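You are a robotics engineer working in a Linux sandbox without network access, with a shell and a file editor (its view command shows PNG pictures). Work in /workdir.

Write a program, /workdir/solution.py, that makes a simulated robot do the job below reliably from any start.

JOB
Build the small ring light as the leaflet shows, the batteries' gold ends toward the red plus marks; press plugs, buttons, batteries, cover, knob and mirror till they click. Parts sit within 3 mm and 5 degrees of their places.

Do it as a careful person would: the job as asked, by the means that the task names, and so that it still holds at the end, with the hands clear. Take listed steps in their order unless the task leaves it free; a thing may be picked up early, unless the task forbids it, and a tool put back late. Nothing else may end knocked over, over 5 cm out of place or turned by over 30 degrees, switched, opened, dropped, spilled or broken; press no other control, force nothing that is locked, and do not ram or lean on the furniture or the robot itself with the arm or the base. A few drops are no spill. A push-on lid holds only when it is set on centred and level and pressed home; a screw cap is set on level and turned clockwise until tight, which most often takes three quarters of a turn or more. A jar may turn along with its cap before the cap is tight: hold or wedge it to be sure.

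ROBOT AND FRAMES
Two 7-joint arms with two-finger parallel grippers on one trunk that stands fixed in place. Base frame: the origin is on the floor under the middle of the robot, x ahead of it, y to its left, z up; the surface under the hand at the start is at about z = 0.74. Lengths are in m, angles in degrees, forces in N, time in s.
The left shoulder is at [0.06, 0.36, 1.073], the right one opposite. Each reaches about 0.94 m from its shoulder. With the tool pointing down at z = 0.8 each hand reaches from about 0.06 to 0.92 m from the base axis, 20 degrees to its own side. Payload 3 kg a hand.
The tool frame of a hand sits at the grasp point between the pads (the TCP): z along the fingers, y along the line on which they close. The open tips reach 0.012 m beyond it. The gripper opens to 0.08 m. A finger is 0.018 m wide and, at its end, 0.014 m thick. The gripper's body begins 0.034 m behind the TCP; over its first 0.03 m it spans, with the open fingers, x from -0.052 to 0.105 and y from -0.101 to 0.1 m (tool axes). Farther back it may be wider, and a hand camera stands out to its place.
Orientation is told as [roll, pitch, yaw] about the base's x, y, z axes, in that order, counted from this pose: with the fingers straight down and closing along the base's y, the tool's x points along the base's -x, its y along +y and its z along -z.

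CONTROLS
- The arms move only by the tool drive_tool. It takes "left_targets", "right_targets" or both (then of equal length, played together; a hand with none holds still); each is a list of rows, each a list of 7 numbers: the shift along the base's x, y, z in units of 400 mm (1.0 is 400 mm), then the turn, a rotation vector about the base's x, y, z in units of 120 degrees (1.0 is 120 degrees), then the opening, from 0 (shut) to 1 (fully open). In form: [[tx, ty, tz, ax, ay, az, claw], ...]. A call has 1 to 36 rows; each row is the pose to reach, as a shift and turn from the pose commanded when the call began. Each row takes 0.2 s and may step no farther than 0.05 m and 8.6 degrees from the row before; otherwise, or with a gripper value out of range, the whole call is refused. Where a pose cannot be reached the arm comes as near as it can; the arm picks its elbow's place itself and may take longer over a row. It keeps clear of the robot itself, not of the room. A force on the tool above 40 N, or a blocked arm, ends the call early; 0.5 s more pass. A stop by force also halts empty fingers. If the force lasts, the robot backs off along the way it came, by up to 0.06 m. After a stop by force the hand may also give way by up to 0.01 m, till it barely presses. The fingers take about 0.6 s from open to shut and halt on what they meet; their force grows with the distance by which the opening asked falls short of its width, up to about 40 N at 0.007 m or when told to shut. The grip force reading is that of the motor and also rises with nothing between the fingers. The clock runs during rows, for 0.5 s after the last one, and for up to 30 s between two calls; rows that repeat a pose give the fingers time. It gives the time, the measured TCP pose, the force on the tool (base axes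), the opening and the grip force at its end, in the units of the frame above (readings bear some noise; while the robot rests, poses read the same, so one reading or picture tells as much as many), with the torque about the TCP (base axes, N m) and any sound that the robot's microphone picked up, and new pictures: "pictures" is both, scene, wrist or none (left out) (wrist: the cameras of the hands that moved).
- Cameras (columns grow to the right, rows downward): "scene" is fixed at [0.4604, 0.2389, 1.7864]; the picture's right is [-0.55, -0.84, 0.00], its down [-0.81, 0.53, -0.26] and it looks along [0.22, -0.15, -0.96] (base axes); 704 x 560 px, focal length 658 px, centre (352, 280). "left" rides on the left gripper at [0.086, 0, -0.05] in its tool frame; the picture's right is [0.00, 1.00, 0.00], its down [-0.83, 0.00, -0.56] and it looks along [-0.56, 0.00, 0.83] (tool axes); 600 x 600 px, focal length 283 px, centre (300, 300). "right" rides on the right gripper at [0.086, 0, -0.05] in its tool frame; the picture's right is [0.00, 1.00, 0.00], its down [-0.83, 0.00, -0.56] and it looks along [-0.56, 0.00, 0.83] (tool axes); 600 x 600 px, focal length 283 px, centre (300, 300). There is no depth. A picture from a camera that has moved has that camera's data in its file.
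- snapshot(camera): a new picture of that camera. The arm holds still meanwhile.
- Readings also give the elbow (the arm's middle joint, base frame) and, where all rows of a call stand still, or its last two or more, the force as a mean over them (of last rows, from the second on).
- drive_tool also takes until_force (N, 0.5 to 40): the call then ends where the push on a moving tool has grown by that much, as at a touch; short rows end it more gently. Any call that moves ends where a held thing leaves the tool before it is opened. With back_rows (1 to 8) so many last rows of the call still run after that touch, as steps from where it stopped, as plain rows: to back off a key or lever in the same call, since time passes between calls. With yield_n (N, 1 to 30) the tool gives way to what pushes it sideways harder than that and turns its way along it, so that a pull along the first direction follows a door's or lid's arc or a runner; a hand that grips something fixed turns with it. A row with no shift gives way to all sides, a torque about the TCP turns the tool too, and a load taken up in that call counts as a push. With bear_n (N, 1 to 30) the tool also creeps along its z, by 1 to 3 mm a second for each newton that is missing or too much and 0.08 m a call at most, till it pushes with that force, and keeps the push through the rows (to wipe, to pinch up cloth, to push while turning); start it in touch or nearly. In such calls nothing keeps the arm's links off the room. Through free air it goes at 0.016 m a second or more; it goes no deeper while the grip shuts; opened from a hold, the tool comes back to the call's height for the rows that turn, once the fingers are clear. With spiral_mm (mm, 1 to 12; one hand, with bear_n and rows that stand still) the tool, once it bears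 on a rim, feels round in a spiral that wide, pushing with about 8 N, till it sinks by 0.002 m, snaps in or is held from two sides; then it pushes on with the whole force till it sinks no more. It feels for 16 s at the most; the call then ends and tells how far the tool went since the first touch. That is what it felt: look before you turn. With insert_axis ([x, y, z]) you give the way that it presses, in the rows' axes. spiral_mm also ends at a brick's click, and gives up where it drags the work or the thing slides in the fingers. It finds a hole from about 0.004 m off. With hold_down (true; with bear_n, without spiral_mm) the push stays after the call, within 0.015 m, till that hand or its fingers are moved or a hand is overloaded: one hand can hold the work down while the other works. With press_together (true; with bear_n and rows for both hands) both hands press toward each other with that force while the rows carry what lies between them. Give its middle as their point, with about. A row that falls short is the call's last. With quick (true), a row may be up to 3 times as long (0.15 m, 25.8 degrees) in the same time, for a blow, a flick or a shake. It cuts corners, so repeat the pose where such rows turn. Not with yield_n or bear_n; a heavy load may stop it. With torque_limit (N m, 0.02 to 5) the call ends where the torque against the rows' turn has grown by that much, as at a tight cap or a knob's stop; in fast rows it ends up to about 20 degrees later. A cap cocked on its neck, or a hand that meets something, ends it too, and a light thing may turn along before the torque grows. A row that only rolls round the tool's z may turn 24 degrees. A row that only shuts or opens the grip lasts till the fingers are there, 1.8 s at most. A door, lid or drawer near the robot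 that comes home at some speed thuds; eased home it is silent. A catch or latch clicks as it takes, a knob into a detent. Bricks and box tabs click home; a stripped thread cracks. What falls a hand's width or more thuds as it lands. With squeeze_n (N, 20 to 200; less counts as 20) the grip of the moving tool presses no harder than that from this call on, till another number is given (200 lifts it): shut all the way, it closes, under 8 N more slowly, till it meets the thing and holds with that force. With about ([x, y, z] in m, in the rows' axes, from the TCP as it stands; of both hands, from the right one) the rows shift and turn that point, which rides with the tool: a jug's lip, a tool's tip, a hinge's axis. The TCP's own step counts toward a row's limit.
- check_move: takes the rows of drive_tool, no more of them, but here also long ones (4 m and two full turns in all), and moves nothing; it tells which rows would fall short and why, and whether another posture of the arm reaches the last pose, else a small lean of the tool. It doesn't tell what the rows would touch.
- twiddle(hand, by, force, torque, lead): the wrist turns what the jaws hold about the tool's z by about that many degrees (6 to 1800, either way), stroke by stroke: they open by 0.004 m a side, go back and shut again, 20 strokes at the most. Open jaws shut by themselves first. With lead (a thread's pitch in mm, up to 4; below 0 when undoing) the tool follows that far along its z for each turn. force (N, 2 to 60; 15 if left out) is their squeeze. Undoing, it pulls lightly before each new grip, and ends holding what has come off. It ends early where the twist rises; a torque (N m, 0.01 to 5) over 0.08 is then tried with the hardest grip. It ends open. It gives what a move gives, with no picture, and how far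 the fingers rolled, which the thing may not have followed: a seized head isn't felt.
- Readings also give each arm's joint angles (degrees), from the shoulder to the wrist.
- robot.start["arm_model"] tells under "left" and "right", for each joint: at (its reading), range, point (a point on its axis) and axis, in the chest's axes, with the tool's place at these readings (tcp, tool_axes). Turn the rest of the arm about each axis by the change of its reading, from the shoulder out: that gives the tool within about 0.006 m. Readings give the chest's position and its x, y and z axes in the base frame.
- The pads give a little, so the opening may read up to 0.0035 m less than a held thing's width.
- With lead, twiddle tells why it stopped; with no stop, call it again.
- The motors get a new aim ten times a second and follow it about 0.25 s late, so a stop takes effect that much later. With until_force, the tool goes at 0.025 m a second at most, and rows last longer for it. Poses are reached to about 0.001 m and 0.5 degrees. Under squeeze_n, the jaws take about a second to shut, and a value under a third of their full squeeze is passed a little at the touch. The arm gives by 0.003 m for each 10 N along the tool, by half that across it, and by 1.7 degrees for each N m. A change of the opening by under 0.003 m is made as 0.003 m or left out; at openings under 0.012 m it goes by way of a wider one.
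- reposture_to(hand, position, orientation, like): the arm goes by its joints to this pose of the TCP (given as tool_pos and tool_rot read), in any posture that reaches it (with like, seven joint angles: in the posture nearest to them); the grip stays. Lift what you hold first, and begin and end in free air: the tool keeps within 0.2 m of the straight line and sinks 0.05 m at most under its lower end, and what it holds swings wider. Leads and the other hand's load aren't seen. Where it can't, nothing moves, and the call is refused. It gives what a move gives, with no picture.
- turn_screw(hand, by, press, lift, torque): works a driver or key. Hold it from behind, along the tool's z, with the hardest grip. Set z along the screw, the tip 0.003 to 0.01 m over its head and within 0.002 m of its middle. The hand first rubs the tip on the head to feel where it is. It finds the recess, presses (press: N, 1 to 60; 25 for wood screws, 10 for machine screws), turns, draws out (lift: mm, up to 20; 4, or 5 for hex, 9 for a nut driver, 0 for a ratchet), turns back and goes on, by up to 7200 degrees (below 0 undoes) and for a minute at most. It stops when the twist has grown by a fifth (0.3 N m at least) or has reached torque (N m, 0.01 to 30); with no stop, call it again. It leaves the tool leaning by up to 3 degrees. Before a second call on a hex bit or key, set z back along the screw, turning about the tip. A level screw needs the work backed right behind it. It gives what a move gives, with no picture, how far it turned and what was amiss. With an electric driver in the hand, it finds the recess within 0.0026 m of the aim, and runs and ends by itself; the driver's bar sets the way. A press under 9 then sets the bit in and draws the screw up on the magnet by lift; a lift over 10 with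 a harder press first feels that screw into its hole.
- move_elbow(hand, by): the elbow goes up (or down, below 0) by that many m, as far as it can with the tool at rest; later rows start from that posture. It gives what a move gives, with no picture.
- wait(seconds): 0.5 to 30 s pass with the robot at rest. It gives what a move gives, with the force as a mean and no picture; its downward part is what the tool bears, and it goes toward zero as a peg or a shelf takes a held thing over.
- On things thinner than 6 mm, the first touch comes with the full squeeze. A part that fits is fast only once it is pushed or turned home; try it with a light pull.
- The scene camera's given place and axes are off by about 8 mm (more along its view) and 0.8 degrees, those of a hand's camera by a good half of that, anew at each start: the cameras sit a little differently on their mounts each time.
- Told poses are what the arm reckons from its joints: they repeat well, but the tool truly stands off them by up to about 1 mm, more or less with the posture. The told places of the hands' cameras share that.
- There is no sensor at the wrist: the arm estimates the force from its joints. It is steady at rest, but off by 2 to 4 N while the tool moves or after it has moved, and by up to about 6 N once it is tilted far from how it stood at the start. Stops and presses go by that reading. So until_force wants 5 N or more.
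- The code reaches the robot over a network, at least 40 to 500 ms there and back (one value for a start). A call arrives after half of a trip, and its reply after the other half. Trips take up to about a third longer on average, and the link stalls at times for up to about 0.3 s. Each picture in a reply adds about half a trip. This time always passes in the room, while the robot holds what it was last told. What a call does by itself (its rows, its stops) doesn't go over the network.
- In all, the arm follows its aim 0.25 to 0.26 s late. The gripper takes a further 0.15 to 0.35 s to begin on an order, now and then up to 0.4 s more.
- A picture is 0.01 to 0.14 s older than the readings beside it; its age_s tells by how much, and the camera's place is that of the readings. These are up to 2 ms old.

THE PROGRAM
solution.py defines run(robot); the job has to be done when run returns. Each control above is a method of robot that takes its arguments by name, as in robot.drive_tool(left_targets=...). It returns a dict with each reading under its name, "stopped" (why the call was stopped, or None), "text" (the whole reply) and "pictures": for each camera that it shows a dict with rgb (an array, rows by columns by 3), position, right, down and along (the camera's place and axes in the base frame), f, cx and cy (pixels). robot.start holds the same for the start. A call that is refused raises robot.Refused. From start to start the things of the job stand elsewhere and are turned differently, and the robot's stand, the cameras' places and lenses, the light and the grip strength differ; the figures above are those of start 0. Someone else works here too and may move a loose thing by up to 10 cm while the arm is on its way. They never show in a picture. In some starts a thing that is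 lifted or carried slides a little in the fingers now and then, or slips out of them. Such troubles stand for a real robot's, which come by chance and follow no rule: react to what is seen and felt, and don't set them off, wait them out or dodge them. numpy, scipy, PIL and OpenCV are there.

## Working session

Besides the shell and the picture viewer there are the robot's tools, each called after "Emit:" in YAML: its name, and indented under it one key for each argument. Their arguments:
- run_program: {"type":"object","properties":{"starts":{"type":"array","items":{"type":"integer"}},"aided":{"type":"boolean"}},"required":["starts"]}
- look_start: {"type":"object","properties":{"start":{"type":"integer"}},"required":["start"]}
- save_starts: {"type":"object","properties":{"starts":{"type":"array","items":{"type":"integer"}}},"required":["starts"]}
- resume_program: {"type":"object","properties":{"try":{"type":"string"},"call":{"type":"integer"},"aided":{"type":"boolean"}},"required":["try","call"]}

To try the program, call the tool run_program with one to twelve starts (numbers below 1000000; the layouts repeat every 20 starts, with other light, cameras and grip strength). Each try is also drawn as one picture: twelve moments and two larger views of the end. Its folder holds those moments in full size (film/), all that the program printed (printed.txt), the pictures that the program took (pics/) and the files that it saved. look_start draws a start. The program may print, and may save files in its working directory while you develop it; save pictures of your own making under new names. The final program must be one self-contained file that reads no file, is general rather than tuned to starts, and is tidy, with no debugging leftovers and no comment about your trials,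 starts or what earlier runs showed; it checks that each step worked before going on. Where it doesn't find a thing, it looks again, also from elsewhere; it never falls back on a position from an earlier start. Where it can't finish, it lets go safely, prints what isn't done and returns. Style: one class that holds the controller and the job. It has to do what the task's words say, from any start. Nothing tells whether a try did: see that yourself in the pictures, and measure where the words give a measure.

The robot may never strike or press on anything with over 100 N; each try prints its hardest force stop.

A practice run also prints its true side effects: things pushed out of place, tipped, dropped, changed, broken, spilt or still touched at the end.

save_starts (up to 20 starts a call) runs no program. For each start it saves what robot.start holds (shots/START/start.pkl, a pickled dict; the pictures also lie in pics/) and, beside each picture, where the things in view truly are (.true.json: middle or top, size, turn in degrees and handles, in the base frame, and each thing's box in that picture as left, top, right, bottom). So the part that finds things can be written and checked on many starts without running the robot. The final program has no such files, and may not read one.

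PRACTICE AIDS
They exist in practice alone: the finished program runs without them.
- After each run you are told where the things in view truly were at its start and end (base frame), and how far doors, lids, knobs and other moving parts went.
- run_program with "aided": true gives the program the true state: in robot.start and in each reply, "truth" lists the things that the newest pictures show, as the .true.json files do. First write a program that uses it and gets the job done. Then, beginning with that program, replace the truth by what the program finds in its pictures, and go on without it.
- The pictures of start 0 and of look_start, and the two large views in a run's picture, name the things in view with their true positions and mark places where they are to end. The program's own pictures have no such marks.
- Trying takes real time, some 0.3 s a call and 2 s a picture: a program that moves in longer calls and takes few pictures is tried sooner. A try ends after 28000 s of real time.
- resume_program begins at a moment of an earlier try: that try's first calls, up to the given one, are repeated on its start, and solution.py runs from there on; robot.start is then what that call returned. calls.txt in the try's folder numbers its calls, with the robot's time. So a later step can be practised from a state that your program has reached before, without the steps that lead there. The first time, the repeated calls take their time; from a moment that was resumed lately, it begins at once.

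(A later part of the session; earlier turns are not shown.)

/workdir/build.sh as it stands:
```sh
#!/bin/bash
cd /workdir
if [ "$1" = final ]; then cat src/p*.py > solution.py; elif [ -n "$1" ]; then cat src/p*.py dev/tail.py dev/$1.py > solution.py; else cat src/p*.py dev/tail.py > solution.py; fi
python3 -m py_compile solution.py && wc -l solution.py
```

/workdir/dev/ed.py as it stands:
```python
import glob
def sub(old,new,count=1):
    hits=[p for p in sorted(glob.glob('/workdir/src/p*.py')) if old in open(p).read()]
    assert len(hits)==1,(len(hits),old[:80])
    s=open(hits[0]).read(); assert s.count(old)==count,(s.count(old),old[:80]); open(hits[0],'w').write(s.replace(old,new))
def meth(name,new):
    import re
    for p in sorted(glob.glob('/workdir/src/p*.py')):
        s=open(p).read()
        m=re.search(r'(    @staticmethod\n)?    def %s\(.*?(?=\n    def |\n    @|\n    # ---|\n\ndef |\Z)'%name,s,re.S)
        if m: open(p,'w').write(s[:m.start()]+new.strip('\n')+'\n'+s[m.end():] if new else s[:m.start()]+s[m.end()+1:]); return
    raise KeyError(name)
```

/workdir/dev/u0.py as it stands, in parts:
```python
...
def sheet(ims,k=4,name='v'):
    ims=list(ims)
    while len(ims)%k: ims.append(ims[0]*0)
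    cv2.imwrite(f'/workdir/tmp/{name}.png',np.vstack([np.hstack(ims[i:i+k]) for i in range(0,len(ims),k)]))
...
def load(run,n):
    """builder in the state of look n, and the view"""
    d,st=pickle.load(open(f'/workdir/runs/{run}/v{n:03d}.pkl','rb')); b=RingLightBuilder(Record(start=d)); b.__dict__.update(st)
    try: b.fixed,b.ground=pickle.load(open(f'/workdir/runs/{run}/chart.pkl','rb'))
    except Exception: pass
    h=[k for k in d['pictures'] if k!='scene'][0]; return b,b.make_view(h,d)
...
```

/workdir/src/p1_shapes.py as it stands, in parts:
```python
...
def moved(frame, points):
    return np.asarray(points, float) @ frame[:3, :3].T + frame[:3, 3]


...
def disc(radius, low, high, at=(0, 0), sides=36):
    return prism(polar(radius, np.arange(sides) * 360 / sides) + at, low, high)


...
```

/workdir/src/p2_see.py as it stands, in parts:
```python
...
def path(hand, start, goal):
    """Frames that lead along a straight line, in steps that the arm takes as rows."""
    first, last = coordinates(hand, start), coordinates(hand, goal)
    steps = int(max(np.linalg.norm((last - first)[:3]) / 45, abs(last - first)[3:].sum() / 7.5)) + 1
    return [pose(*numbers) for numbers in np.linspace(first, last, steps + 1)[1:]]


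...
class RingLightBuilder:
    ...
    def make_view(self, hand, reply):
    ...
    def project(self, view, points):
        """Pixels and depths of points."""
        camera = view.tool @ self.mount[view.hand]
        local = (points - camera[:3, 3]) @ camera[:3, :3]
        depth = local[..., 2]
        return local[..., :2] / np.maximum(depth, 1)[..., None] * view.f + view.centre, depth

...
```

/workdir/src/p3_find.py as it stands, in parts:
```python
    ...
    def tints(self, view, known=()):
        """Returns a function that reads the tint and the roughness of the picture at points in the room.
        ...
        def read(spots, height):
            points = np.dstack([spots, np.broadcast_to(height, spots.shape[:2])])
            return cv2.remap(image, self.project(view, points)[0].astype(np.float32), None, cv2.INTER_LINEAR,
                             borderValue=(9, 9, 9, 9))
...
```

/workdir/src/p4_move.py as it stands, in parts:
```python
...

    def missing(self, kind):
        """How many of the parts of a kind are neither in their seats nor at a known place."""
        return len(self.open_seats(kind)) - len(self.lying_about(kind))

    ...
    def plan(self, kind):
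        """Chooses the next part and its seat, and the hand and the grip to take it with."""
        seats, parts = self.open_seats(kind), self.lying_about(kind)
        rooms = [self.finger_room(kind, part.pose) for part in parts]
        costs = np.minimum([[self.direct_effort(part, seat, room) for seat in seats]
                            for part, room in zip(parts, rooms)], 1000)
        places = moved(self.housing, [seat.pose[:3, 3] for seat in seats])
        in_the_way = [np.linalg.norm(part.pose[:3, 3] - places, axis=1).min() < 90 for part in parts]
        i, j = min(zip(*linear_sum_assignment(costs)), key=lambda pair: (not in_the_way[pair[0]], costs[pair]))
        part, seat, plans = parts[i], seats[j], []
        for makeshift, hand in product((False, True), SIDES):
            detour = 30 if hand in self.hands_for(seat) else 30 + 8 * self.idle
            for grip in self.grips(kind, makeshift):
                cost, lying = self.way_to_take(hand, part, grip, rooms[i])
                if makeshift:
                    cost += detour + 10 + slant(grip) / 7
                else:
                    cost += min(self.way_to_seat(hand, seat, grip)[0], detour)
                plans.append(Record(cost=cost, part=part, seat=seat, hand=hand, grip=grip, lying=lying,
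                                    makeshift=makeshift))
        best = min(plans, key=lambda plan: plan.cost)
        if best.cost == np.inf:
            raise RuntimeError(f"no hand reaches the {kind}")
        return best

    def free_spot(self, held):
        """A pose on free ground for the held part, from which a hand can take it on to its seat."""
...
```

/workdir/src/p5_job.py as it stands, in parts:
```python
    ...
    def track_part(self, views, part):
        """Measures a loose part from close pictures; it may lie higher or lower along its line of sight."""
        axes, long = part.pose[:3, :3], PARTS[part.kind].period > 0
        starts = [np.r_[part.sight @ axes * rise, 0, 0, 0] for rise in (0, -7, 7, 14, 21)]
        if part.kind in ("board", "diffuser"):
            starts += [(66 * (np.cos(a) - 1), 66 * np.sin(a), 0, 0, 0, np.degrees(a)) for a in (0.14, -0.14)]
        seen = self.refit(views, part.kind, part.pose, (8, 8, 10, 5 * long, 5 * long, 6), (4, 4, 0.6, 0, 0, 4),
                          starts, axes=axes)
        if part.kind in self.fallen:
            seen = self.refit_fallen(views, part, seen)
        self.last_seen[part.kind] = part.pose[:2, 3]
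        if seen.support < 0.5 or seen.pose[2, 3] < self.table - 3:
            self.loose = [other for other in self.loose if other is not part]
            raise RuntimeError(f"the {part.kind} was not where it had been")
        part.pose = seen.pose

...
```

```bash
cd /workdir; sed -n 80,370p src/p2_see.py
```

```text
    excess = np.maximum(np.maximum(least - tint[..., :3], tint[..., :3] - most), 0) / (0.04, 0.04, 0.2)
    return np.exp(-(excess ** 2).sum(-1)).astype(np.float32)


def cells(points):
    index = np.round((points[..., :2] - GRID[0, 0]) / CELL).astype(int)
    return tuple(np.clip(index[..., i], 0, GRID.shape[i] - 1) for i in (0, 1))


def stamp(chart, points, value):
    """Fills the convex hull of some points on a chart of the table."""
    cv2.fillConvexPoly(chart, cv2.convexHull(np.transpose(cells(points)[::-1]).astype(np.int32)), value)


def depth_in(mask):
    """How far each point of a chart lies inside a mask."""
    return cv2.distanceTransform(mask.astype(np.uint8), cv2.DIST_L2, 5) * CELL


def wide_part(mask, width):
    """What is left of a mask without the bits that are narrower along y than a width."""
    return cv2.morphologyEx(mask.astype(np.uint8), cv2.MORPH_OPEN, np.ones((1, width // CELL | 1))) > 0


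def corners_of(shape):
    return np.concatenate([piece for _, piece in shape])


def finger_points(gap):
    """Points on the underside of the fingers, in the hand's frame."""
    return np.array([(x, side * (gap / 2 + y), -12) for side in (1, -1) for x in (-9, -3, 3, 9)
                     for y in (0, 3, 6, 9, 11.5, 14)])


def bearing(hand, point):
    x, y = point[:2] - SHOULDERS[hand][:2]
    return np.degrees(np.arctan2(y, x))


def coordinates(hand, frame):
    """A hand's frame as six numbers, the yaw counted within the range of the wrist."""
    yaw, pitch, roll = Rotation.from_matrix(frame[:3, :3]).as_euler("ZYX", degrees=True)
    middle = bearing(hand, frame[:3, 3]) - 45 * SIDES[hand]
    return np.r_[frame[:3, 3], middle + wrapped(yaw - middle), pitch, roll]


def path(hand, start, goal):
    """Frames that lead along a straight line, in steps that the arm takes as rows."""
    first, last = coordinates(hand, start), coordinates(hand, goal)
    steps = int(max(np.linalg.norm((last - first)[:3]) / 45, abs(last - first)[3:].sum() / 7.5)) + 1
    return [pose(*numbers) for numbers in np.linspace(first, last, steps + 1)[1:]]


def at_height(frame, height):
    return pose(z=height - frame[2, 3]) @ frame


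def level_poses(kind, frame):
    """The level poses that may stand for a thing when a level hand is to take it.

    A round part on its side is taken deeper, and with its top toward the hand's camera.
    """
    known, (x, y, _) = THINGS[kind], frame[:3, 2]
    yaws = heading(frame) + np.arange(0, 360, known.period or 15)
    if kind in TUMBLERS and np.hypot(x, y) > 0.6:
        yaws = [np.degrees(np.arctan2(-y, -x))]
    base = moved(frame, (0, 0, known.high / 2)) - (0, 0, known.high / 2 + 4 * (x * x + y * y))
    return [pose(*base, yaw) for yaw in yaws]


def leaning_grip(part, grip, frame):
    """The grip on a part that a hand at a frame has taken askew.

    The hand can't lean enough to undo a large tilt; such a part is let go where it topples upright.
    """
    x, _, z = moved(pose(yaw=-heading(frame)), part.pose[:3, 2])
    tilt = wrapped(np.degrees(np.arctan2(-x, z)) - 90) + 90
    lean, depth = np.interp(tilt, (-25, 25, 90, 180), (-25, 25, 50, 72)), grip[2, 3] - PARTS[part.kind].high / 2
    grip = grip @ pose(z=-depth, pitch=lean) @ pose(z=depth)
    return pose(z=max(9 - moved(grip, BODY)[:, 2].min(), 0)) @ grip


class RingLightBuilder:
    """Drives the robot and does the job. A step that goes amiss raises RuntimeError and is tried anew."""

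    def __init__(self, robot):
        self.robot, self.reply = robot, robot.start
        self.aim = {hand: self.measured(hand) for hand in SIDES}
        self.opening = {hand: 80 for hand in SIDES}
        self.mount = {"left": LENS, "right": LENS, "above": pose(roll=180)}
        self.white = {}
        self.table = TABLE
        self.ground = np.full(GRID.shape[:2], -1, np.float32)  # the height of free, flat ground, else -1
        self.fixed = np.zeros(GRID.shape[:2], np.float32)  # the height of tray rims and of the leaflet
        self.tops = self.fixed  # the same, with what else the gripper's body has to stay above
        self.housing = None
        self.first_heading = None  # that of the housing, once the table has been surveyed
        self.seats = [Record(kind=kind, pose=seat, filled=False) for kind in PARTS for seat in PARTS[kind].seats]
        self.loose = []
        self.held = None
        self.clicked = False
        self.last_seen = {}
        self.fallen = set()  # the kinds of which a part has slipped out of the fingers
        self.failed_grasps = []
        self.idle = 0  # the steps that have passed since a seat was filled

    # ---------------------------------------------------------------- matching shapes to pictures

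    def make_view(self, hand, reply):
        picture = reply["pictures"][hand]
        u, _, v = np.linalg.svd(np.transpose([picture["right"], picture["down"], picture["along"]]))
        tool = np.eye(4)
        tool[:3, :3] = u @ v @ LENS[:3, :3].T
        tool[:3, 3] = np.multiply(reply[hand + "_tool_pos"], 1000)
        rgb = np.asarray(picture["rgb"], np.float32)
        return Record(hand=hand, tool=tool, gap=reply[hand + "_finger_gap"] * 1000, f=picture["f"],
                      centre=np.array([picture["cx"], picture["cy"]]) - 0.5,
                      rgb=cv2.GaussianBlur(rgb, (0, 0), 0.6),
                      light=cv2.GaussianBlur((rgb / 255) ** GAMMA, (0, 0), 0.6))

    def project(self, view, points):
        """Pixels and depths of points."""
        camera = view.tool @ self.mount[view.hand]
        local = (points - camera[:3, 3]) @ camera[:3, :3]
        depth = local[..., 2]
        return local[..., :2] / np.maximum(depth, 1)[..., None] * view.f + view.centre, depth

    def outline(self, view, shape, frame, hiders):
        """Points on the visible colour borders of a shape, with their pixels, normals and colours."""
        corners = corners_of(shape)
        pixels, depth = self.project(view, moved(frame, corners))
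        size = np.array(view.rgb.shape[1::-1])
        low, high = np.clip(pixels.min(0) - 8, 0, size), np.clip(pixels.max(0) + 8, 0, size)
        labels = np.zeros(((high - low) * 3 + 4).astype(int)[::-1], np.uint8)
        colours = sorted({colour for colour, _ in shape if colour})
        borders = [np.zeros((0, 3), int)]

        def paint(pieces, uv, distance, own):
            """Paints the pieces from low to high, and from far to near."""
            ends = np.cumsum([len(piece) for _, piece in pieces])
            layers = [(round(piece[:, 2].max()), -distance[end - len(piece):end].mean(), end - len(piece), end, colour)
                      for (colour, piece), end in zip(pieces, ends)]
            for _, _, first, end, colour in sorted(layers):
                span = slice(first, end)
                if distance[span].min() > 5:
                    hull = cv2.convexHull(uv[span].astype(np.float32), returnPoints=False)[:, 0] + span.start
                    label = colours.index(colour) + 1 if own and colour else 255
                    cv2.fillConvexPoly(labels, np.round((uv[hull] - low) * 48).astype(np.int32), label, 8, 4)
                    if label < 255:
                        borders.append(np.c_[hull, np.roll(hull, -1), np.full(len(hull), label)])

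        paint(shape, pixels, depth, True)
        for pieces, place in hiders:
            paint(pieces, *self.project(view, moved(place, corners_of(pieces))), False)
        a, b, label = np.concatenate(borders).T
        length = np.linalg.norm(pixels[b] - pixels[a], axis=1)
        ends = np.r_[0, np.cumsum(length)]
        along = np.arange(1, ends[-1], 2.0)
        i = np.searchsorted(ends, along) - 1
        a, b, label, share = a[i], b[i], label[i], (along - ends[i]) / length[i]
        tangent = (pixels[b] - pixels[a]) / length[i, None]
        spot, normal = pixels[a] + (pixels[b] - pixels[a]) * share[:, None], tangent[:, ::-1] * (1, -1)

        def beside(offset):
            cell = np.round((spot + normal * offset - low) * 3).astype(int)
            cell = np.clip(cell, 0, np.array(labels.shape[::-1]) - 1)
            return labels[cell[:, 1], cell[:, 0]]

        outside = beside(0.6)
        keep = (((spot > 6) & (spot < size - 7)).all(1) & (beside(-0.6) == label) & (beside(-1.8) == label)
                & (outside != label) & (outside != 255) & (beside(2.5) == outside) & (beside(4) != 255))
        share = (share * depth[a] / (share * depth[a] + (1 - share) * depth[b]))[:, None]
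        points = corners[a] * (1 - share) + corners[b] * share
        colours = np.array(colours)[label - 1]
        keep &= (colours != "black") | (points[:, 2] > 2.5)  # lower edges blend into their own shadow
        return points[keep], spot[keep], normal[keep], colours[keep]

    def match(self, view, shape, frame, hiders, reach):
        """Looks across the shape's outline for the picture's edges, up to reach pixels away."""
        points, spot, normal, colours = self.outline(view, shape, frame, hiders)
        if len(points) == 0:
            return Record(view=view, points=points, pixels=spot, normal=normal, expected=0)
        steps = np.arange(-reach - 2, reach + 2.01, 0.25)
        grid = (spot[:, None] + normal[:, None] * steps[:, None]).astype(np.float32)
        mix = np.array([CONTRAST[colour] for colour in colours], np.float32)
        mix /= np.maximum(np.linalg.norm(mix, axis=1, keepdims=True), 1)

        def drop(image):
            profile = cv2.remap(image, grid[..., 0], grid[..., 1], cv2.INTER_CUBIC, borderMode=cv2.BORDER_REPLICATE)
            return profile[:, :-6] - profile[:, 6:]

        change, sharp = drop(view.rgb) * self.white[view.hand][1] / self.white[view.hand], drop(view.light)
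        strength = np.where(mix.any(1)[:, None], np.einsum("nsc,nc->ns", change, mix), np.linalg.norm(change, axis=2))
        steps, rows = steps[3:-3], np.arange(len(points))
        best = np.argmax(strength * np.exp(-0.22 * (steps / reach) ** 2) * (abs(steps) <= reach), 1)
        strong = strength[rows, best] > 4
        sharp = np.einsum("nsc,nc->ns", sharp, sharp[rows, best])  # along the step in colour that is really there
        for _ in range(6):
            best = np.clip(best + np.argmax([sharp[rows, best + k] for k in (-1, 0, 1)], 0) - 1, 1, len(steps) - 2)
        before, peak, after = (sharp[rows, best + k] for k in (-1, 0, 1))
        found = strong & (peak >= before) & (peak >= after)
        offset = steps[best] + 0.125 * (before - after) / np.minimum(before - 2 * peak + after, -1e-9)
        return Record(view=view, points=points[found], pixels=(spot + normal * offset[:, None])[found],
                      normal=normal[found], expected=len(points))

    def misfit(self, match, frame):
        return ((self.project(match.view, moved(frame, match.points))[0] - match.pixels) * match.normal).sum(1)

    def confirmed(self, match, frame):
        """The share of an outline that lies on the picture's edges."""
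        return np.sum(abs(self.misfit(match, frame)) < 0.9) / max(match.expected, 30)

    @staticmethod
    def solve(errors, guess, spread, scale):
        """Robust least squares for numbers that are expected to lie within their spread of zero."""
        for _ in range(3):
            error = errors(guess)
            slope = np.stack([(errors(guess + step) - error) * 100 for step in np.eye(len(guess)) / 100], 1)
            weighted = slope.T / (1 + (error / scale) ** 2) / (12 * scale ** 2)
            guess = guess - np.linalg.solve(weighted @ slope + np.diag(spread ** -2),
                                            weighted @ error + guess * spread ** -2)
        return guess

    def shape_of(self, kind):
        """The model of a thing; that of the housing comes with the parts that are in it."""
        shape = list(SHAPES[kind])
        for seat in self.seats:
            if kind == "housing" and seat.filled:
                exact = seat.kind in ("button", "mirror", "knob")
                shape += [(colour if exact else None, moved(seat.pose, piece)) for colour, piece in SHAPES[seat.kind]]
        return shape

    def fit(self, views, kind, frame, spread, reaches, hiders=(), axes=np.eye(3), step=np.zeros(6)):
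        """Refines a thing's pose; support is the share of its outline that the pictures confirm."""
        shape = self.shape_of(kind)
        spread = np.maximum(np.multiply(spread, (1, 1, 1, 1, 1, THINGS[kind].period > 0)), 1e-3)
        for reach in reaches:
            matches = [self.match(view, shape, nudged(frame, step, axes),
                                  [*hiders, (hand_shape(view.gap), view.tool)], reach) for view in views]
            errors = lambda x: np.concatenate([self.misfit(m, nudged(frame, x, axes)) for m in matches])
            step = self.solve(errors, step, spread, reach / 3)
        frame = nudged(frame, step, axes)
        shares = [self.confirmed(match, frame) for match in matches]
        return Record(kind=kind, pose=frame, step=step, support=min(np.mean(shares), min(shares) + 0.2))

    def refit(self, views, kind, frame, wide, narrow, starts=(np.zeros(6),), **options):
        """Fits a thing that may have shifted; where it clearly has not, its known pose keeps its weight."""
        best = self.fit(views, kind, frame, narrow, (5, 3, 2, 1.5), **options)
        for start in starts:
            if best.support > 0.82:
                break
            rough = self.fit(views, kind, frame, wide, (9, 5, 3, 2), step=np.array(start, float), **options).step
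            spread = np.where(abs(rough) > 2.5 * np.maximum(narrow, (0, 0, 0.6, 1, 1, 0.6)), wide, narrow)
            trial = self.fit(views, kind, frame, spread, (3, 2, 1.5), step=rough * (spread > 0.5), **options)
            if trial.support > best.support + 0.04:
                best = trial
        return best

    def rough_mount(self, hand, views):
        """Shifts a camera on its hand till the dark finger pads fit, which are the same in all its pictures."""
        view, self.mount[hand] = views[0], LENS
        brightness = cv2.GaussianBlur(np.max([view.rgb[..., 1] for view in views], 0), (0, 0), 1)
        points, _, normal, _ = self.outline(view, pad_shape(view.gap), view.tool, [])
        shifts = np.mgrid[-10:11, -10:11, -28:29].reshape(3, -1).T @ LENS[:3, :3].T
        pixels = self.project(view, moved(view.tool, points[::3] - shifts[:, None]))[0]
        outer, inner = (cv2.remap(brightness, (pixels + side * normal[::3]).astype(np.float32), None, cv2.INTER_LINEAR,
                                  borderMode=cv2.BORDER_REPLICATE) for side in (2, -2))
        contrast = np.clip(np.log((outer + 9) / (inner + 9)), 0, 1).sum(1)
        self.mount[hand] = pose(*shifts[np.argmax(contrast)]) @ LENS

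    def adjust_mount(self, hand, views, housing):
        """Finds just how a camera sits on its hand from pictures of the housing and the finger pads."""
        spread = np.array([8, 8, 8, 1, 1, 1, 20, 20, 2, 1e-3, 1e-3, 5])
        numbers = np.r_[(self.mount[hand] - LENS)[:3, 3], np.zeros(9)]

        def placed(x):
            self.mount[hand] = nudged(LENS, x[:6])
            return nudged(housing, x[6:])

        def errors(x):
            frame = placed(x)
            return np.concatenate([self.misfit(m, frame) for m in matches]
                                  + [self.misfit(m, m.view.tool) for m in pads])

        for reach in (14, 9, 9, 6, 4, 3, 2, 1.5):
            frame = placed(numbers)
            matches = [self.match(v, SHAPES["housing"], frame, [(hand_shape(v.gap), v.tool)], reach) for v in views]
            pads = [self.match(v, pad_shape(v.gap), v.tool, [], min(reach, 4)) for v in views]
            numbers = self.solve(errors, numbers, spread, reach / 3)
        frame = placed(numbers)
        return frame, min(self.confirmed(match, frame) for match in matches)
```

```bash
cd /workdir/dev; cat > t1.py <<'E'
exec(open('u0.py').read())
ims=[]
for n in (3,41,44,56):
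    b,v=load('027_start278',max(n,15)); 
    d,st=pickle.load(open(f'/workdir/runs/027_start278/v{n:03d}.pkl','rb')); v=b.make_view('right',d)
    ims.append(cv2.resize(d['pictures']['right']['rgb'][::-1,::-1,::-1],(500,500)))
    print(n,b.white)
    for name,pt,z in (('d0',(557,-135),757),('d1',(615,-135),757),('d2',(672,-135),757),('cover',(478,-168),753),('table',(450,-330),740),('table2',(520,90),740),('table3',(700,-330),740),('tray',(570,-60),744)):
        g=np.stack(np.mgrid[-4:5,-4:5],-1)+pt
        print('   ',name,np.median(b.tints(v)(g.astype(float),z).reshape(-1,4),0))
sheet(ims,2)
E
python3 t1.py
```

```text
3 {'left': array([190.84, 186.06, 173.72], dtype=float32), 'right': array([157.85, 145.59, 122.4 ], dtype=float32)}
    d0 [0.13 0.03 0.37 0.  ]
    d1 [0.13 0.03 0.39 0.  ]
    d2 [0.13 0.03 0.38 0.  ]
    cover [ 0.14  0.05 -0.24  0.01]
    table [ 0.15 -0.    0.1   0.  ]
    table2 [ 0.15 -0.    0.13  0.01]
    table3 [ 0.16 -0.    0.11  0.  ]
    tray [-0.04 -0.02 -0.16  0.01]
41 {'left': array([190.84, 186.06, 173.72], dtype=float32), 'right': array([157.85, 145.59, 122.4 ], dtype=float32)}
    d0 [0.13 0.03 0.33 0.  ]
    d1 [0.12 0.03 0.35 0.  ]
    d2 [0.13 0.03 0.34 0.  ]
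    cover [ 0.14  0.05 -0.27  0.01]
    table [ 0.15 -0.    0.08  0.  ]
    table2 [ 0.15 -0.    0.08  0.01]
    table3 [ 0.16 -0.    0.06  0.  ]
    tray [-0.03 -0.02 -0.2   0.01]
44 {'left': array([190.84, 186.06, 173.72], dtype=float32), 'right': array([157.85, 145.59, 122.4 ], dtype=float32)}
    d0 [0.13 0.03 0.38 0.  ]
    d1 [0.13 0.03 0.4  0.  ]
    d2 [0.13 0.03 0.38 0.01]
    cover [ 0.14  0.06 -0.23  0.  ]
    table [ 0.16 -0.01 -0.01  0.01]
    table2 [0.15 0.   0.13 0.01]
    table3 [ 0.16 -0.01  0.09  0.  ]
    tray [-0.03 -0.02 -0.15  0.01]
56 {'left': array([190.84, 186.06, 173.72], dtype=float32), 'right': array([157.85, 145.59, 122.4 ], dtype=float32)}
    d0 [0.13 0.04 0.4  0.  ]
    d1 [-0.04 -0.02 -0.13  0.  ]
    d2 [0.13 0.03 0.43 0.  ]
    cover [9. 9. 9. 9.]
    table [9. 9. 9. 9.]
    table2 [9. 9. 9. 9.]
    table3 [9. 9. 9. 9.]
    tray [9. 9. 9. 9.]
```

View /workdir/tmp/v.png

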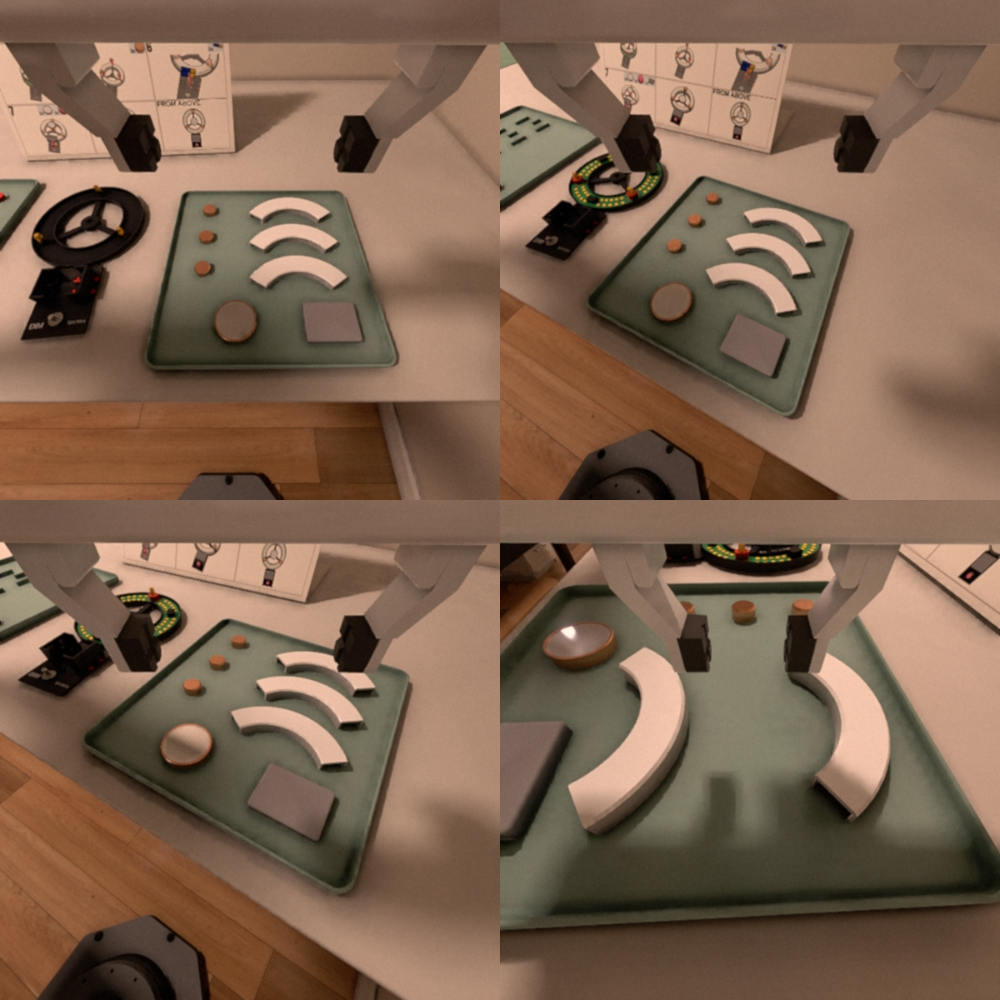

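```bash
cd /workdir/dev; cat > t2.py <<'E'
exec(open('u0.py').read())
rows=[]; seen=set()
for r in sorted(glob.glob('/workdir/runs/0[12]*_start*/chart.pkl'))[::-1]:
    run=r.split('/')[3]; s=int(run.split('start')[1])
    if s in seen or not os.path.exists(f'/workdir/runs/{run}/v016.pkl'): continue
    b,_=load(run,16)
    if b.first_heading is None: continue
    seen.add(s); b15,_=load(run,15)
    for n in (1,2):
        d,st=pickle.load(open(f'/workdir/runs/{run}/v{n:03d}.pkl','rb')); h=[k for k in d['pictures'] if k!='scene'][0]; v=b.make_view(h,d)
        H=pickle.load(open(f'/workdir/runs/{run}/v003.pkl','rb'))[1]['housing']
        pts=moved(H,disc(95,0,0)[:36]); uv=b.project(v,pts)[0].astype('f')[None]
        c=cv2.remap(v.rgb,uv,None,cv2.INTER_LINEAR)[0]; c=np.median(c[c[:,1]>=np.median(c[:,1])],0)
        w=b.white[h]
        rows.append((s,n,np.log(c[0]/c[1]),np.log(c[2]/c[1]),c[1],np.log(w[0]/w[1])-np.log(c[0]/c[1]),np.log(w[2]/w[1])-np.log(c[2]/c[1]),np.log(w[1]/c[1])))
        pickle.dump((v,H,b.mount,c),open(f'/workdir/tmp/white_{s}_{n}.pkl','wb'))
R=np.array(rows); print(len(R))
np.set_printoptions(precision=3)
print(np.percentile(R[:,2:],[0,2,10,50,90,98,100],axis=0)); print(R[:,2:].std(0))
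print(R[np.argsort(-abs(R[:,5])-abs(R[:,6]))[:12]])
print(R[np.argsort(-R[:,2])[:8]])
E
python3 t2.py
```

```text
168
[[ -0.021  -0.165 129.735  -0.146  -0.025  -0.21 ]
 [  0.026  -0.145 140.059  -0.011  -0.021  -0.147]
 [  0.061  -0.13  152.088  -0.006  -0.017  -0.113]
 [  0.086  -0.105 175.067   0.     -0.008   0.029]
 [  0.111  -0.075 198.565   0.009  -0.002   0.119]
 [  0.14   -0.057 210.878   0.014   0.001   0.167]
 [  0.227  -0.031 217.576   0.018   0.006   0.201]]
[ 0.027  0.022 17.757  0.013  0.006  0.09 ]
[[278.      2.      0.227  -0.165 167.076  -0.146  -0.008  -0.138]
 [ 77.      2.      0.103  -0.105 174.353   0.018  -0.018  -0.075]
 [206.      2.      0.1    -0.121 153.389   0.015  -0.019  -0.011]
 [237.      2.      0.101  -0.067 164.21    0.011  -0.022  -0.144]
 [241.      2.      0.088  -0.107 178.738   0.007  -0.025  -0.143]
 [ 66.      2.      0.072  -0.091 150.168   0.014  -0.017   0.009]
 [ 58.      2.      0.092  -0.088 179.746   0.008  -0.021  -0.21 ]
 [ 95.      2.      0.08   -0.107 179.126   0.007  -0.021  -0.106]
 [277.      2.      0.072  -0.075 169.415   0.012  -0.016  -0.117]
 [ 88.      2.      0.062  -0.084 182.834   0.009  -0.019  -0.133]
 [135.      2.      0.08   -0.104 178.503   0.009  -0.018  -0.097]
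 [266.      2.      0.071  -0.099 177.786   0.016  -0.011  -0.086]]
[[278.      2.      0.227  -0.165 167.076  -0.146  -0.008  -0.138]
 [ 65.      2.      0.161  -0.123 159.973  -0.014  -0.012  -0.008]
 [135.      1.      0.144  -0.144 201.004  -0.001  -0.002   0.062]
 [112.      2.      0.142  -0.12  155.171   0.001  -0.014  -0.036]
 [ 88.      1.      0.136  -0.122 172.889  -0.001  -0.002   0.047]
 [ 61.      1.      0.132  -0.149 168.158  -0.004   0.      0.063]
 [ 77.      1.      0.13   -0.125 152.935   0.001   0.006   0.079]
 [125.      1.      0.128  -0.132 194.409  -0.008  -0.008   0.135]]
```

```bash
cd /workdir/dev; cat > t3.py <<'E'
exec(open('u0.py').read())
def old(rgb):
    rgb = rgb[::4, ::4].reshape(-1, 3) + 1
    red, blue = np.log(rgb[:, [0, 2]] / rgb[:, [1]]).T
    plain = rgb[(abs(red - 0.08) < 0.12) & (abs(blue + 0.1) < 0.1)]
    return np.median(plain[plain[:, 1] >= np.median(plain[:, 1])], 0)
def new(rgb,q,g):
    rgb = rgb[::4, ::4].reshape(-1, 3) + 1
    tint = np.log(rgb[:, [0, 2]] / rgb[:, [1]])
    cast = np.median(tint[rgb[:, 1] >= np.percentile(rgb[:, 1], q)], 0)
    plain = rgb[(abs(tint - cast) < g).all(1)]
    return np.median(plain[plain[:, 1] >= np.median(plain[:, 1])], 0)
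def lg(c): return np.array([np.log(c[0]/c[1]),np.log(c[2]/c[1]),np.log(c[1])])
D=[(f,pickle.load(open(f,'rb'))) for f in sorted(glob.glob('/workdir/tmp/white_*.pkl'))]
np.set_printoptions(precision=3)
for q,g in ((75,0.1),(75,0.06),(85,0.1),(60,0.1)):
    A=np.array([lg(new(d[0].rgb,q,g))-lg(d[3]) for f,d in D]); B=np.array([lg(new(d[0].rgb,q,g))-lg(old(d[0].rgb)) for f,d in D if '278' not in f])
    print(q,g,'vs ring',np.percentile(A,[0,50,100],axis=0).T.ravel(),'vs old',np.percentile(B,[0,50,100],axis=0).T.ravel())
E
python3 t3.py
```

```text
75 0.1 vs ring [-0.014  0.     0.019 -0.026 -0.008  0.005 -0.21   0.03   0.192] vs old [-0.002  0.     0.013 -0.003 -0.     0.003 -0.04  -0.001  0.009]
75 0.06 vs ring [-0.018  0.     0.018 -0.025 -0.008  0.005 -0.203  0.036  0.202] vs old [-0.009 -0.     0.01  -0.006  0.     0.007 -0.052  0.007  0.057]
85 0.1 vs ring [-0.015  0.     0.019 -0.026 -0.008  0.006 -0.21   0.03   0.192] vs old [-0.003 -0.     0.013 -0.003 -0.     0.003 -0.038  0.     0.012]
60 0.1 vs ring [-0.013  0.     0.019 -0.026 -0.008  0.005 -0.211  0.029  0.191] vs old [-0.001  0.     0.013 -0.003 -0.     0.003 -0.041 -0.001  0.006]
```

Emit:
save_starts:
  starts: [1000,1001,1002,1003,1004,1005,1006,1007,1008,1009,1010,1011,1012,1013,1014,1015,1016,1017,1018,1019]

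```text
shots/1000: start.pkl, pics/000_scene.true.json, pics/000_right.true.json, pics/000_left.true.json
shots/1001: start.pkl, pics/000_scene.true.json, pics/000_right.true.json, pics/000_left.true.json
shots/1002: start.pkl, pics/000_scene.true.json, pics/000_right.true.json, pics/000_left.true.json
shots/1003: start.pkl, pics/000_scene.true.json, pics/000_right.true.json, pics/000_left.true.json
shots/1004: start.pkl, pics/000_scene.true.json, pics/000_right.true.json, pics/000_left.true.json
shots/1005: start.pkl, pics/000_scene.true.json, pics/000_right.true.json, pics/000_left.true.json
shots/1006: start.pkl, pics/000_scene.true.json, pics/000_right.true.json, pics/000_left.true.json
shots/1007: start.pkl, pics/000_scene.true.json, pics/000_right.true.json, pics/000_left.true.json
shots/1008: start.pkl, pics/000_scene.true.json, pics/000_right.true.json, pics/000_left.true.json
shots/1009: start.pkl, pics/000_scene.true.json, pics/000_right.true.json, pics/000_left.true.json
shots/1010: start.pkl, pics/000_scene.true.json, pics/000_right.true.json, pics/000_left.true.json
shots/1011: start.pkl, pics/000_scene.true.json, pics/000_right.true.json, pics/000_left.true.json
shots/1012: start.pkl, pics/000_scene.true.json, pics/000_right.true.json, pics/000_left.true.json
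shots/1013: start.pkl, pics/000_scene.true.json, pics/000_right.true.json, pics/000_left.true.json
shots/1014: start.pkl, pics/000_scene.true.json, pics/000_right.true.json, pics/000_left.true.json
shots/1015: start.pkl, pics/000_scene.true.json, pics/000_right.true.json, pics/000_left.true.json
shots/1016: start.pkl, pics/000_scene.true.json, pics/000_right.true.json, pics/000_left.true.json
shots/1017: start.pkl, pics/000_scene.true.json, pics/000_right.true.json, pics/000_left.true.json
shots/1018: start.pkl, pics/000_scene.true.json, pics/000_right.true.json, pics/000_left.true.json
shots/1019: start.pkl, pics/000_scene.true.json, pics/000_right.true.json, pics/000_left.true.json
```

```bash
cd /workdir/dev; cat > e24.py <<'E'
from ed import *
sub('''        red, blue = np.log(rgb[:, [0, 2]] / rgb[:, [1]]).T
        plain = rgb[(abs(red - 0.08) < 0.12) & (abs(blue + 0.1) < 0.1)]
''','''        tint = np.log(rgb[:, [0, 2]] / rgb[:, [1]])
        cast = np.median(tint[rgb[:, 1] >= np.percentile(rgb[:, 1], 70)], 0)
        plain = rgb[(abs(tint - cast) < 0.1).all(1)]
''')
sub('''        if best.cost == np.inf:
            raise RuntimeError(f"no hand reaches the {kind}")
''','''        if best.cost == np.inf:
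            self.forget(part)
            self.failed_grasps.append(part.pose)
            raise RuntimeError(f"no hand reaches the {kind}")
''')
sub('''    def missing(self, kind):
''','''    def forget(self, part):
        self.loose = [other for other in self.loose if other is not part]

    def missing(self, kind):
''')
sub('''            self.loose = [other for other in self.loose if other is not part]
            raise RuntimeError(f"the {part.kind} was not''','''            self.forget(part)
            raise RuntimeError(f"the {part.kind} was not''')
sub('''        self.loose = [other for other in self.loose if other is not part]
        self.held = Record(''','''        self.forget(part)
        self.held = Record(''')
E
python3 e24.py; cd ..; ./build.sh; cat shots/1000/pics/000_left.true.json | head -c 900; cat shots/1000/pics/000_left.json
```

```text
1357 solution.py
{"time_s": 0.0, "things": [{"name": "ring light housing", "centre": [0.738, 0.167, 0.753], "size": [0.166, 0.259, 0.027], "yaw": -96.0, "tilt": 0, "foot_top_z": [0.74, 0.767], "box": [178, 273, 273, 398]}, {"name": "curved lamp board", "centre": [0.786, 0.476, 0.757], "size": [0.13, 0.048, 0.01], "yaw": -95.0, "tilt": 0, "foot_top_z": [0.752, 0.762], "box": [370, 356, 444, 379]}, {"name": "curved diffuser", "centre": [0.771, -0.206, 0.75], "size": [0.13, 0.048, 0.013], "yaw": -87.0, "tilt": 0, "foot_top_z": [0.744, 0.757], "box": [0, 345, 48, 370]}, {"name": "curved lamp board", "centre": [0.728, 0.481, 0.757], "size": [0.13, 0.048, 0.01], "yaw": -95.0, "tilt": 0, "foot_top_z": [0.752, 0.762], "box": [378, 330, 457, 355]}, {"name": "curved diffuser", "centre": [0.713, -0.209, 0.75], "size": [0.13, 0.048, 0.013], "yaw": -87.0, "tilt": 0, "foot_top_z": [0.744, 0.757], "box": [0, 318, 28, 3{"position":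 [0.4139, 0.2896, 1.0965], "right": [-0.0003, 1.0, -0.001], "down": [0.8268, 0.0007, 0.5627], "along": [0.5627, -0.0006, -0.8268], "f": 283.0, "cx": 300.0, "cy": 300.0, "age_s": 0.027}
```

Emit:
save_starts:
  starts: [1020,1021,1022,1023,1024,1025,1026,1027,1028,1029,1030,1031,1032,1033,1034,1035,1036,1037,1038,1039]

```text
shots/1020: start.pkl, pics/000_scene.true.json, pics/000_right.true.json, pics/000_left.true.json
shots/1021: start.pkl, pics/000_scene.true.json, pics/000_right.true.json, pics/000_left.true.json
shots/1022: start.pkl, pics/000_scene.true.json, pics/000_right.true.json, pics/000_left.true.json
shots/1023: start.pkl, pics/000_scene.true.json, pics/000_right.true.json, pics/000_left.true.json
shots/1024: start.pkl, pics/000_scene.true.json, pics/000_right.true.json, pics/000_left.true.json
shots/1025: start.pkl, pics/000_scene.true.json, pics/000_right.true.json, pics/000_left.true.json
shots/1026: start.pkl, pics/000_scene.true.json, pics/000_right.true.json, pics/000_left.true.json
shots/1027: start.pkl, pics/000_scene.true.json, pics/000_right.true.json, pics/000_left.true.json
shots/1028: start.pkl, pics/000_scene.true.json, pics/000_right.true.json, pics/000_left.true.json
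shots/1029: start.pkl, pics/000_scene.true.json, pics/000_right.true.json, pics/000_left.true.json
shots/1030: start.pkl, pics/000_scene.true.json, pics/000_right.true.json, pics/000_left.true.json
shots/1031: start.pkl, pics/000_scene.true.json, pics/000_right.true.json, pics/000_left.true.json
shots/1032: start.pkl, pics/000_scene.true.json, pics/000_right.true.json, pics/000_left.true.json
shots/1033: start.pkl, pics/000_scene.true.json, pics/000_right.true.json, pics/000_left.true.json
shots/1034: start.pkl, pics/000_scene.true.json, pics/000_right.true.json, pics/000_left.true.json
shots/1035: start.pkl, pics/000_scene.true.json, pics/000_right.true.json, pics/000_left.true.json
shots/1036: start.pkl, pics/000_scene.true.json, pics/000_right.true.json, pics/000_left.true.json
shots/1037: start.pkl, pics/000_scene.true.json, pics/000_right.true.json, pics/000_left.true.json
shots/1038: start.pkl, pics/000_scene.true.json, pics/000_right.true.json, pics/000_left.true.json
shots/1039: start.pkl, pics/000_scene.true.json, pics/000_right.true.json, pics/000_left.true.json
```

Emit:
save_starts:
  starts: [1040,1041,1042,1043,1044,1045,1046,1047,1048,1049,1050,1051,1052,1053,1054,1055,1056,1057,1058,1059]

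```text
shots/1040: start.pkl, pics/000_scene.true.json, pics/000_right.true.json, pics/000_left.true.json
shots/1041: start.pkl, pics/000_scene.true.json, pics/000_right.true.json, pics/000_left.true.json
shots/1042: start.pkl, pics/000_scene.true.json, pics/000_right.true.json, pics/000_left.true.json
shots/1043: start.pkl, pics/000_scene.true.json, pics/000_right.true.json, pics/000_left.true.json
shots/1044: start.pkl, pics/000_scene.true.json, pics/000_right.true.json, pics/000_left.true.json
shots/1045: start.pkl, pics/000_scene.true.json, pics/000_right.true.json, pics/000_left.true.json
shots/1046: start.pkl, pics/000_scene.true.json, pics/000_right.true.json, pics/000_left.true.json
shots/1047: start.pkl, pics/000_scene.true.json, pics/000_right.true.json, pics/000_left.true.json
shots/1048: start.pkl, pics/000_scene.true.json, pics/000_right.true.json, pics/000_left.true.json
shots/1049: start.pkl, pics/000_scene.true.json, pics/000_right.true.json, pics/000_left.true.json
shots/1050: start.pkl, pics/000_scene.true.json, pics/000_right.true.json, pics/000_left.true.json
shots/1051: start.pkl, pics/000_scene.true.json, pics/000_right.true.json, pics/000_left.true.json
shots/1052: start.pkl, pics/000_scene.true.json, pics/000_right.true.json, pics/000_left.true.json
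shots/1053: start.pkl, pics/000_scene.true.json, pics/000_right.true.json, pics/000_left.true.json
shots/1054: start.pkl, pics/000_scene.true.json, pics/000_right.true.json, pics/000_left.true.json
shots/1055: start.pkl, pics/000_scene.true.json, pics/000_right.true.json, pics/000_left.true.json
shots/1056: start.pkl, pics/000_scene.true.json, pics/000_right.true.json, pics/000_left.true.json
shots/1057: start.pkl, pics/000_scene.true.json, pics/000_right.true.json, pics/000_left.true.json
shots/1058: start.pkl, pics/000_scene.true.json, pics/000_right.true.json, pics/000_left.true.json
shots/1059: start.pkl, pics/000_scene.true.json, pics/000_right.true.json, pics/000_left.true.json
```

Emit:
save_starts:
  starts: [1060,1061,1062,1063,1064,1065,1066,1067,1068,1069,1070,1071,1072,1073,1074,1075,1076,1077,1078,1079]

```text
shots/1060: start.pkl, pics/000_scene.true.json, pics/000_right.true.json, pics/000_left.true.json
shots/1061: start.pkl, pics/000_scene.true.json, pics/000_right.true.json, pics/000_left.true.json
shots/1062: start.pkl, pics/000_scene.true.json, pics/000_right.true.json, pics/000_left.true.json
shots/1063: start.pkl, pics/000_scene.true.json, pics/000_right.true.json, pics/000_left.true.json
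shots/1064: start.pkl, pics/000_scene.true.json, pics/000_right.true.json, pics/000_left.true.json
shots/1065: start.pkl, pics/000_scene.true.json, pics/000_right.true.json, pics/000_left.true.json
shots/1066: start.pkl, pics/000_scene.true.json, pics/000_right.true.json, pics/000_left.true.json
shots/1067: start.pkl, pics/000_scene.true.json, pics/000_right.true.json, pics/000_left.true.json
shots/1068: start.pkl, pics/000_scene.true.json, pics/000_right.true.json, pics/000_left.true.json
shots/1069: start.pkl, pics/000_scene.true.json, pics/000_right.true.json, pics/000_left.true.json
shots/1070: start.pkl, pics/000_scene.true.json, pics/000_right.true.json, pics/000_left.true.json
shots/1071: start.pkl, pics/000_scene.true.json, pics/000_right.true.json, pics/000_left.true.json
shots/1072: start.pkl, pics/000_scene.true.json, pics/000_right.true.json, pics/000_left.true.json
shots/1073: start.pkl, pics/000_scene.true.json, pics/000_right.true.json, pics/000_left.true.json
shots/1074: start.pkl, pics/000_scene.true.json, pics/000_right.true.json, pics/000_left.true.json
shots/1075: start.pkl, pics/000_scene.true.json, pics/000_right.true.json, pics/000_left.true.json
shots/1076: start.pkl, pics/000_scene.true.json, pics/000_right.true.json, pics/000_left.true.json
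shots/1077: start.pkl, pics/000_scene.true.json, pics/000_right.true.json, pics/000_left.true.json
shots/1078: start.pkl, pics/000_scene.true.json, pics/000_right.true.json, pics/000_left.true.json
shots/1079: start.pkl, pics/000_scene.true.json, pics/000_right.true.json, pics/000_left.true.json
```

Emit:
save_starts:
  starts: [1080,1081,1082,1083,1084,1085,1086,1087,1088,1089,1090,1091,1092,1093,1094,1095,1096,1097,1098,1099]

```text
shots/1080: start.pkl, pics/000_scene.true.json, pics/000_right.true.json, pics/000_left.true.json
shots/1081: start.pkl, pics/000_scene.true.json, pics/000_right.true.json, pics/000_left.true.json
shots/1082: start.pkl, pics/000_scene.true.json, pics/000_right.true.json, pics/000_left.true.json
shots/1083: start.pkl, pics/000_scene.true.json, pics/000_right.true.json, pics/000_left.true.json
shots/1084: start.pkl, pics/000_scene.true.json, pics/000_right.true.json, pics/000_left.true.json
shots/1085: start.pkl, pics/000_scene.true.json, pics/000_right.true.json, pics/000_left.true.json
shots/1086: start.pkl, pics/000_scene.true.json, pics/000_right.true.json, pics/000_left.true.json
shots/1087: start.pkl, pics/000_scene.true.json, pics/000_right.true.json, pics/000_left.true.json
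shots/1088: start.pkl, pics/000_scene.true.json, pics/000_right.true.json, pics/000_left.true.json
shots/1089: start.pkl, pics/000_scene.true.json, pics/000_right.true.json, pics/000_left.true.json
shots/1090: start.pkl, pics/000_scene.true.json, pics/000_right.true.json, pics/000_left.true.json
shots/1091: start.pkl, pics/000_scene.true.json, pics/000_right.true.json, pics/000_left.true.json
shots/1092: start.pkl, pics/000_scene.true.json, pics/000_right.true.json, pics/000_left.true.json
shots/1093: start.pkl, pics/000_scene.true.json, pics/000_right.true.json, pics/000_left.true.json
shots/1094: start.pkl, pics/000_scene.true.json, pics/000_right.true.json, pics/000_left.true.json
shots/1095: start.pkl, pics/000_scene.true.json, pics/000_right.true.json, pics/000_left.true.json
shots/1096: start.pkl, pics/000_scene.true.json, pics/000_right.true.json, pics/000_left.true.json
shots/1097: start.pkl, pics/000_scene.true.json, pics/000_right.true.json, pics/000_left.true.json
shots/1098: start.pkl, pics/000_scene.true.json, pics/000_right.true.json, pics/000_left.true.json
shots/1099: start.pkl, pics/000_scene.true.json, pics/000_right.true.json, pics/000_left.true.json
```

Emit:
save_starts:
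  starts: [1100,1101,1102,1103,1104,1105,1106,1107,1108,1109,1110,1111,1112,1113,1114,1115,1116,1117,1118,1119]

```text
shots/1100: start.pkl, pics/000_scene.true.json, pics/000_right.true.json, pics/000_left.true.json
shots/1101: start.pkl, pics/000_scene.true.json, pics/000_right.true.json, pics/000_left.true.json
shots/1102: start.pkl, pics/000_scene.true.json, pics/000_right.true.json, pics/000_left.true.json
shots/1103: start.pkl, pics/000_scene.true.json, pics/000_right.true.json, pics/000_left.true.json
shots/1104: start.pkl, pics/000_scene.true.json, pics/000_right.true.json, pics/000_left.true.json
shots/1105: start.pkl, pics/000_scene.true.json, pics/000_right.true.json, pics/000_left.true.json
shots/1106: start.pkl, pics/000_scene.true.json, pics/000_right.true.json, pics/000_left.true.json
shots/1107: start.pkl, pics/000_scene.true.json, pics/000_right.true.json, pics/000_left.true.json
shots/1108: start.pkl, pics/000_scene.true.json, pics/000_right.true.json, pics/000_left.true.json
shots/1109: start.pkl, pics/000_scene.true.json, pics/000_right.true.json, pics/000_left.true.json
shots/1110: start.pkl, pics/000_scene.true.json, pics/000_right.true.json, pics/000_left.true.json
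shots/1111: start.pkl, pics/000_scene.true.json, pics/000_right.true.json, pics/000_left.true.json
shots/1112: start.pkl, pics/000_scene.true.json, pics/000_right.true.json, pics/000_left.true.json
shots/1113: start.pkl, pics/000_scene.true.json, pics/000_right.true.json, pics/000_left.true.json
shots/1114: start.pkl, pics/000_scene.true.json, pics/000_right.true.json, pics/000_left.true.json
shots/1115: start.pkl, pics/000_scene.true.json, pics/000_right.true.json, pics/000_left.true.json
shots/1116: start.pkl, pics/000_scene.true.json, pics/000_right.true.json, pics/000_left.true.json
shots/1117: start.pkl, pics/000_scene.true.json, pics/000_right.true.json, pics/000_left.true.json
shots/1118: start.pkl, pics/000_scene.true.json, pics/000_right.true.json, pics/000_left.true.json
shots/1119: start.pkl, pics/000_scene.true.json, pics/000_right.true.json, pics/000_left.true.json
```

Emit:
save_starts:
  starts: [1120,1121,1122,1123,1124,1125,1126,1127,1128,1129,1130,1131,1132,1133,1134,1135,1136,1137,1138,1139]

```text
shots/1120: start.pkl, pics/000_scene.true.json, pics/000_right.true.json, pics/000_left.true.json
shots/1121: start.pkl, pics/000_scene.true.json, pics/000_right.true.json, pics/000_left.true.json
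shots/1122: start.pkl, pics/000_scene.true.json, pics/000_right.true.json, pics/000_left.true.json
shots/1123: start.pkl, pics/000_scene.true.json, pics/000_right.true.json, pics/000_left.true.json
shots/1124: start.pkl, pics/000_scene.true.json, pics/000_right.true.json, pics/000_left.true.json
shots/1125: start.pkl, pics/000_scene.true.json, pics/000_right.true.json, pics/000_left.true.json
shots/1126: start.pkl, pics/000_scene.true.json, pics/000_right.true.json, pics/000_left.true.json
shots/1127: start.pkl, pics/000_scene.true.json, pics/000_right.true.json, pics/000_left.true.json
shots/1128: start.pkl, pics/000_scene.true.json, pics/000_right.true.json, pics/000_left.true.json
shots/1129: start.pkl, pics/000_scene.true.json, pics/000_right.true.json, pics/000_left.true.json
shots/1130: start.pkl, pics/000_scene.true.json, pics/000_right.true.json, pics/000_left.true.json
shots/1131: start.pkl, pics/000_scene.true.json, pics/000_right.true.json, pics/000_left.true.json
shots/1132: start.pkl, pics/000_scene.true.json, pics/000_right.true.json, pics/000_left.true.json
shots/1133: start.pkl, pics/000_scene.true.json, pics/000_right.true.json, pics/000_left.true.json
shots/1134: start.pkl, pics/000_scene.true.json, pics/000_right.true.json, pics/000_left.true.json
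shots/1135: start.pkl, pics/000_scene.true.json, pics/000_right.true.json, pics/000_left.true.json
shots/1136: start.pkl, pics/000_scene.true.json, pics/000_right.true.json, pics/000_left.true.json
shots/1137: start.pkl, pics/000_scene.true.json, pics/000_right.true.json, pics/000_left.true.json
shots/1138: start.pkl, pics/000_scene.true.json, pics/000_right.true.json, pics/000_left.true.json
shots/1139: start.pkl, pics/000_scene.true.json, pics/000_right.true.json, pics/000_left.true.json
```

Emit:
save_starts:
  starts: [1140,1141,1142,1143,1144,1145,1146,1147,1148,1149,1150,1151,1152,1153,1154,1155,1156,1157,1158,1159]

```text
shots/1140: start.pkl, pics/000_scene.true.json, pics/000_right.true.json, pics/000_left.true.json
shots/1141: start.pkl, pics/000_scene.true.json, pics/000_right.true.json, pics/000_left.true.json
shots/1142: start.pkl, pics/000_scene.true.json, pics/000_right.true.json, pics/000_left.true.json
shots/1143: start.pkl, pics/000_scene.true.json, pics/000_right.true.json, pics/000_left.true.json
shots/1144: start.pkl, pics/000_scene.true.json, pics/000_right.true.json, pics/000_left.true.json
shots/1145: start.pkl, pics/000_scene.true.json, pics/000_right.true.json, pics/000_left.true.json
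shots/1146: start.pkl, pics/000_scene.true.json, pics/000_right.true.json, pics/000_left.true.json
shots/1147: start.pkl, pics/000_scene.true.json, pics/000_right.true.json, pics/000_left.true.json
shots/1148: start.pkl, pics/000_scene.true.json, pics/000_right.true.json, pics/000_left.true.json
shots/1149: start.pkl, pics/000_scene.true.json, pics/000_right.true.json, pics/000_left.true.json
shots/1150: start.pkl, pics/000_scene.true.json, pics/000_right.true.json, pics/000_left.true.json
shots/1151: start.pkl, pics/000_scene.true.json, pics/000_right.true.json, pics/000_left.true.json
shots/1152: start.pkl, pics/000_scene.true.json, pics/000_right.true.json, pics/000_left.true.json
shots/1153: start.pkl, pics/000_scene.true.json, pics/000_right.true.json, pics/000_left.true.json
shots/1154: start.pkl, pics/000_scene.true.json, pics/000_right.true.json, pics/000_left.true.json
shots/1155: start.pkl, pics/000_scene.true.json, pics/000_right.true.json, pics/000_left.true.json
shots/1156: start.pkl, pics/000_scene.true.json, pics/000_right.true.json, pics/000_left.true.json
shots/1157: start.pkl, pics/000_scene.true.json, pics/000_right.true.json, pics/000_left.true.json
shots/1158: start.pkl, pics/000_scene.true.json, pics/000_right.true.json, pics/000_left.true.json
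shots/1159: start.pkl, pics/000_scene.true.json, pics/000_right.true.json, pics/000_left.true.json
```

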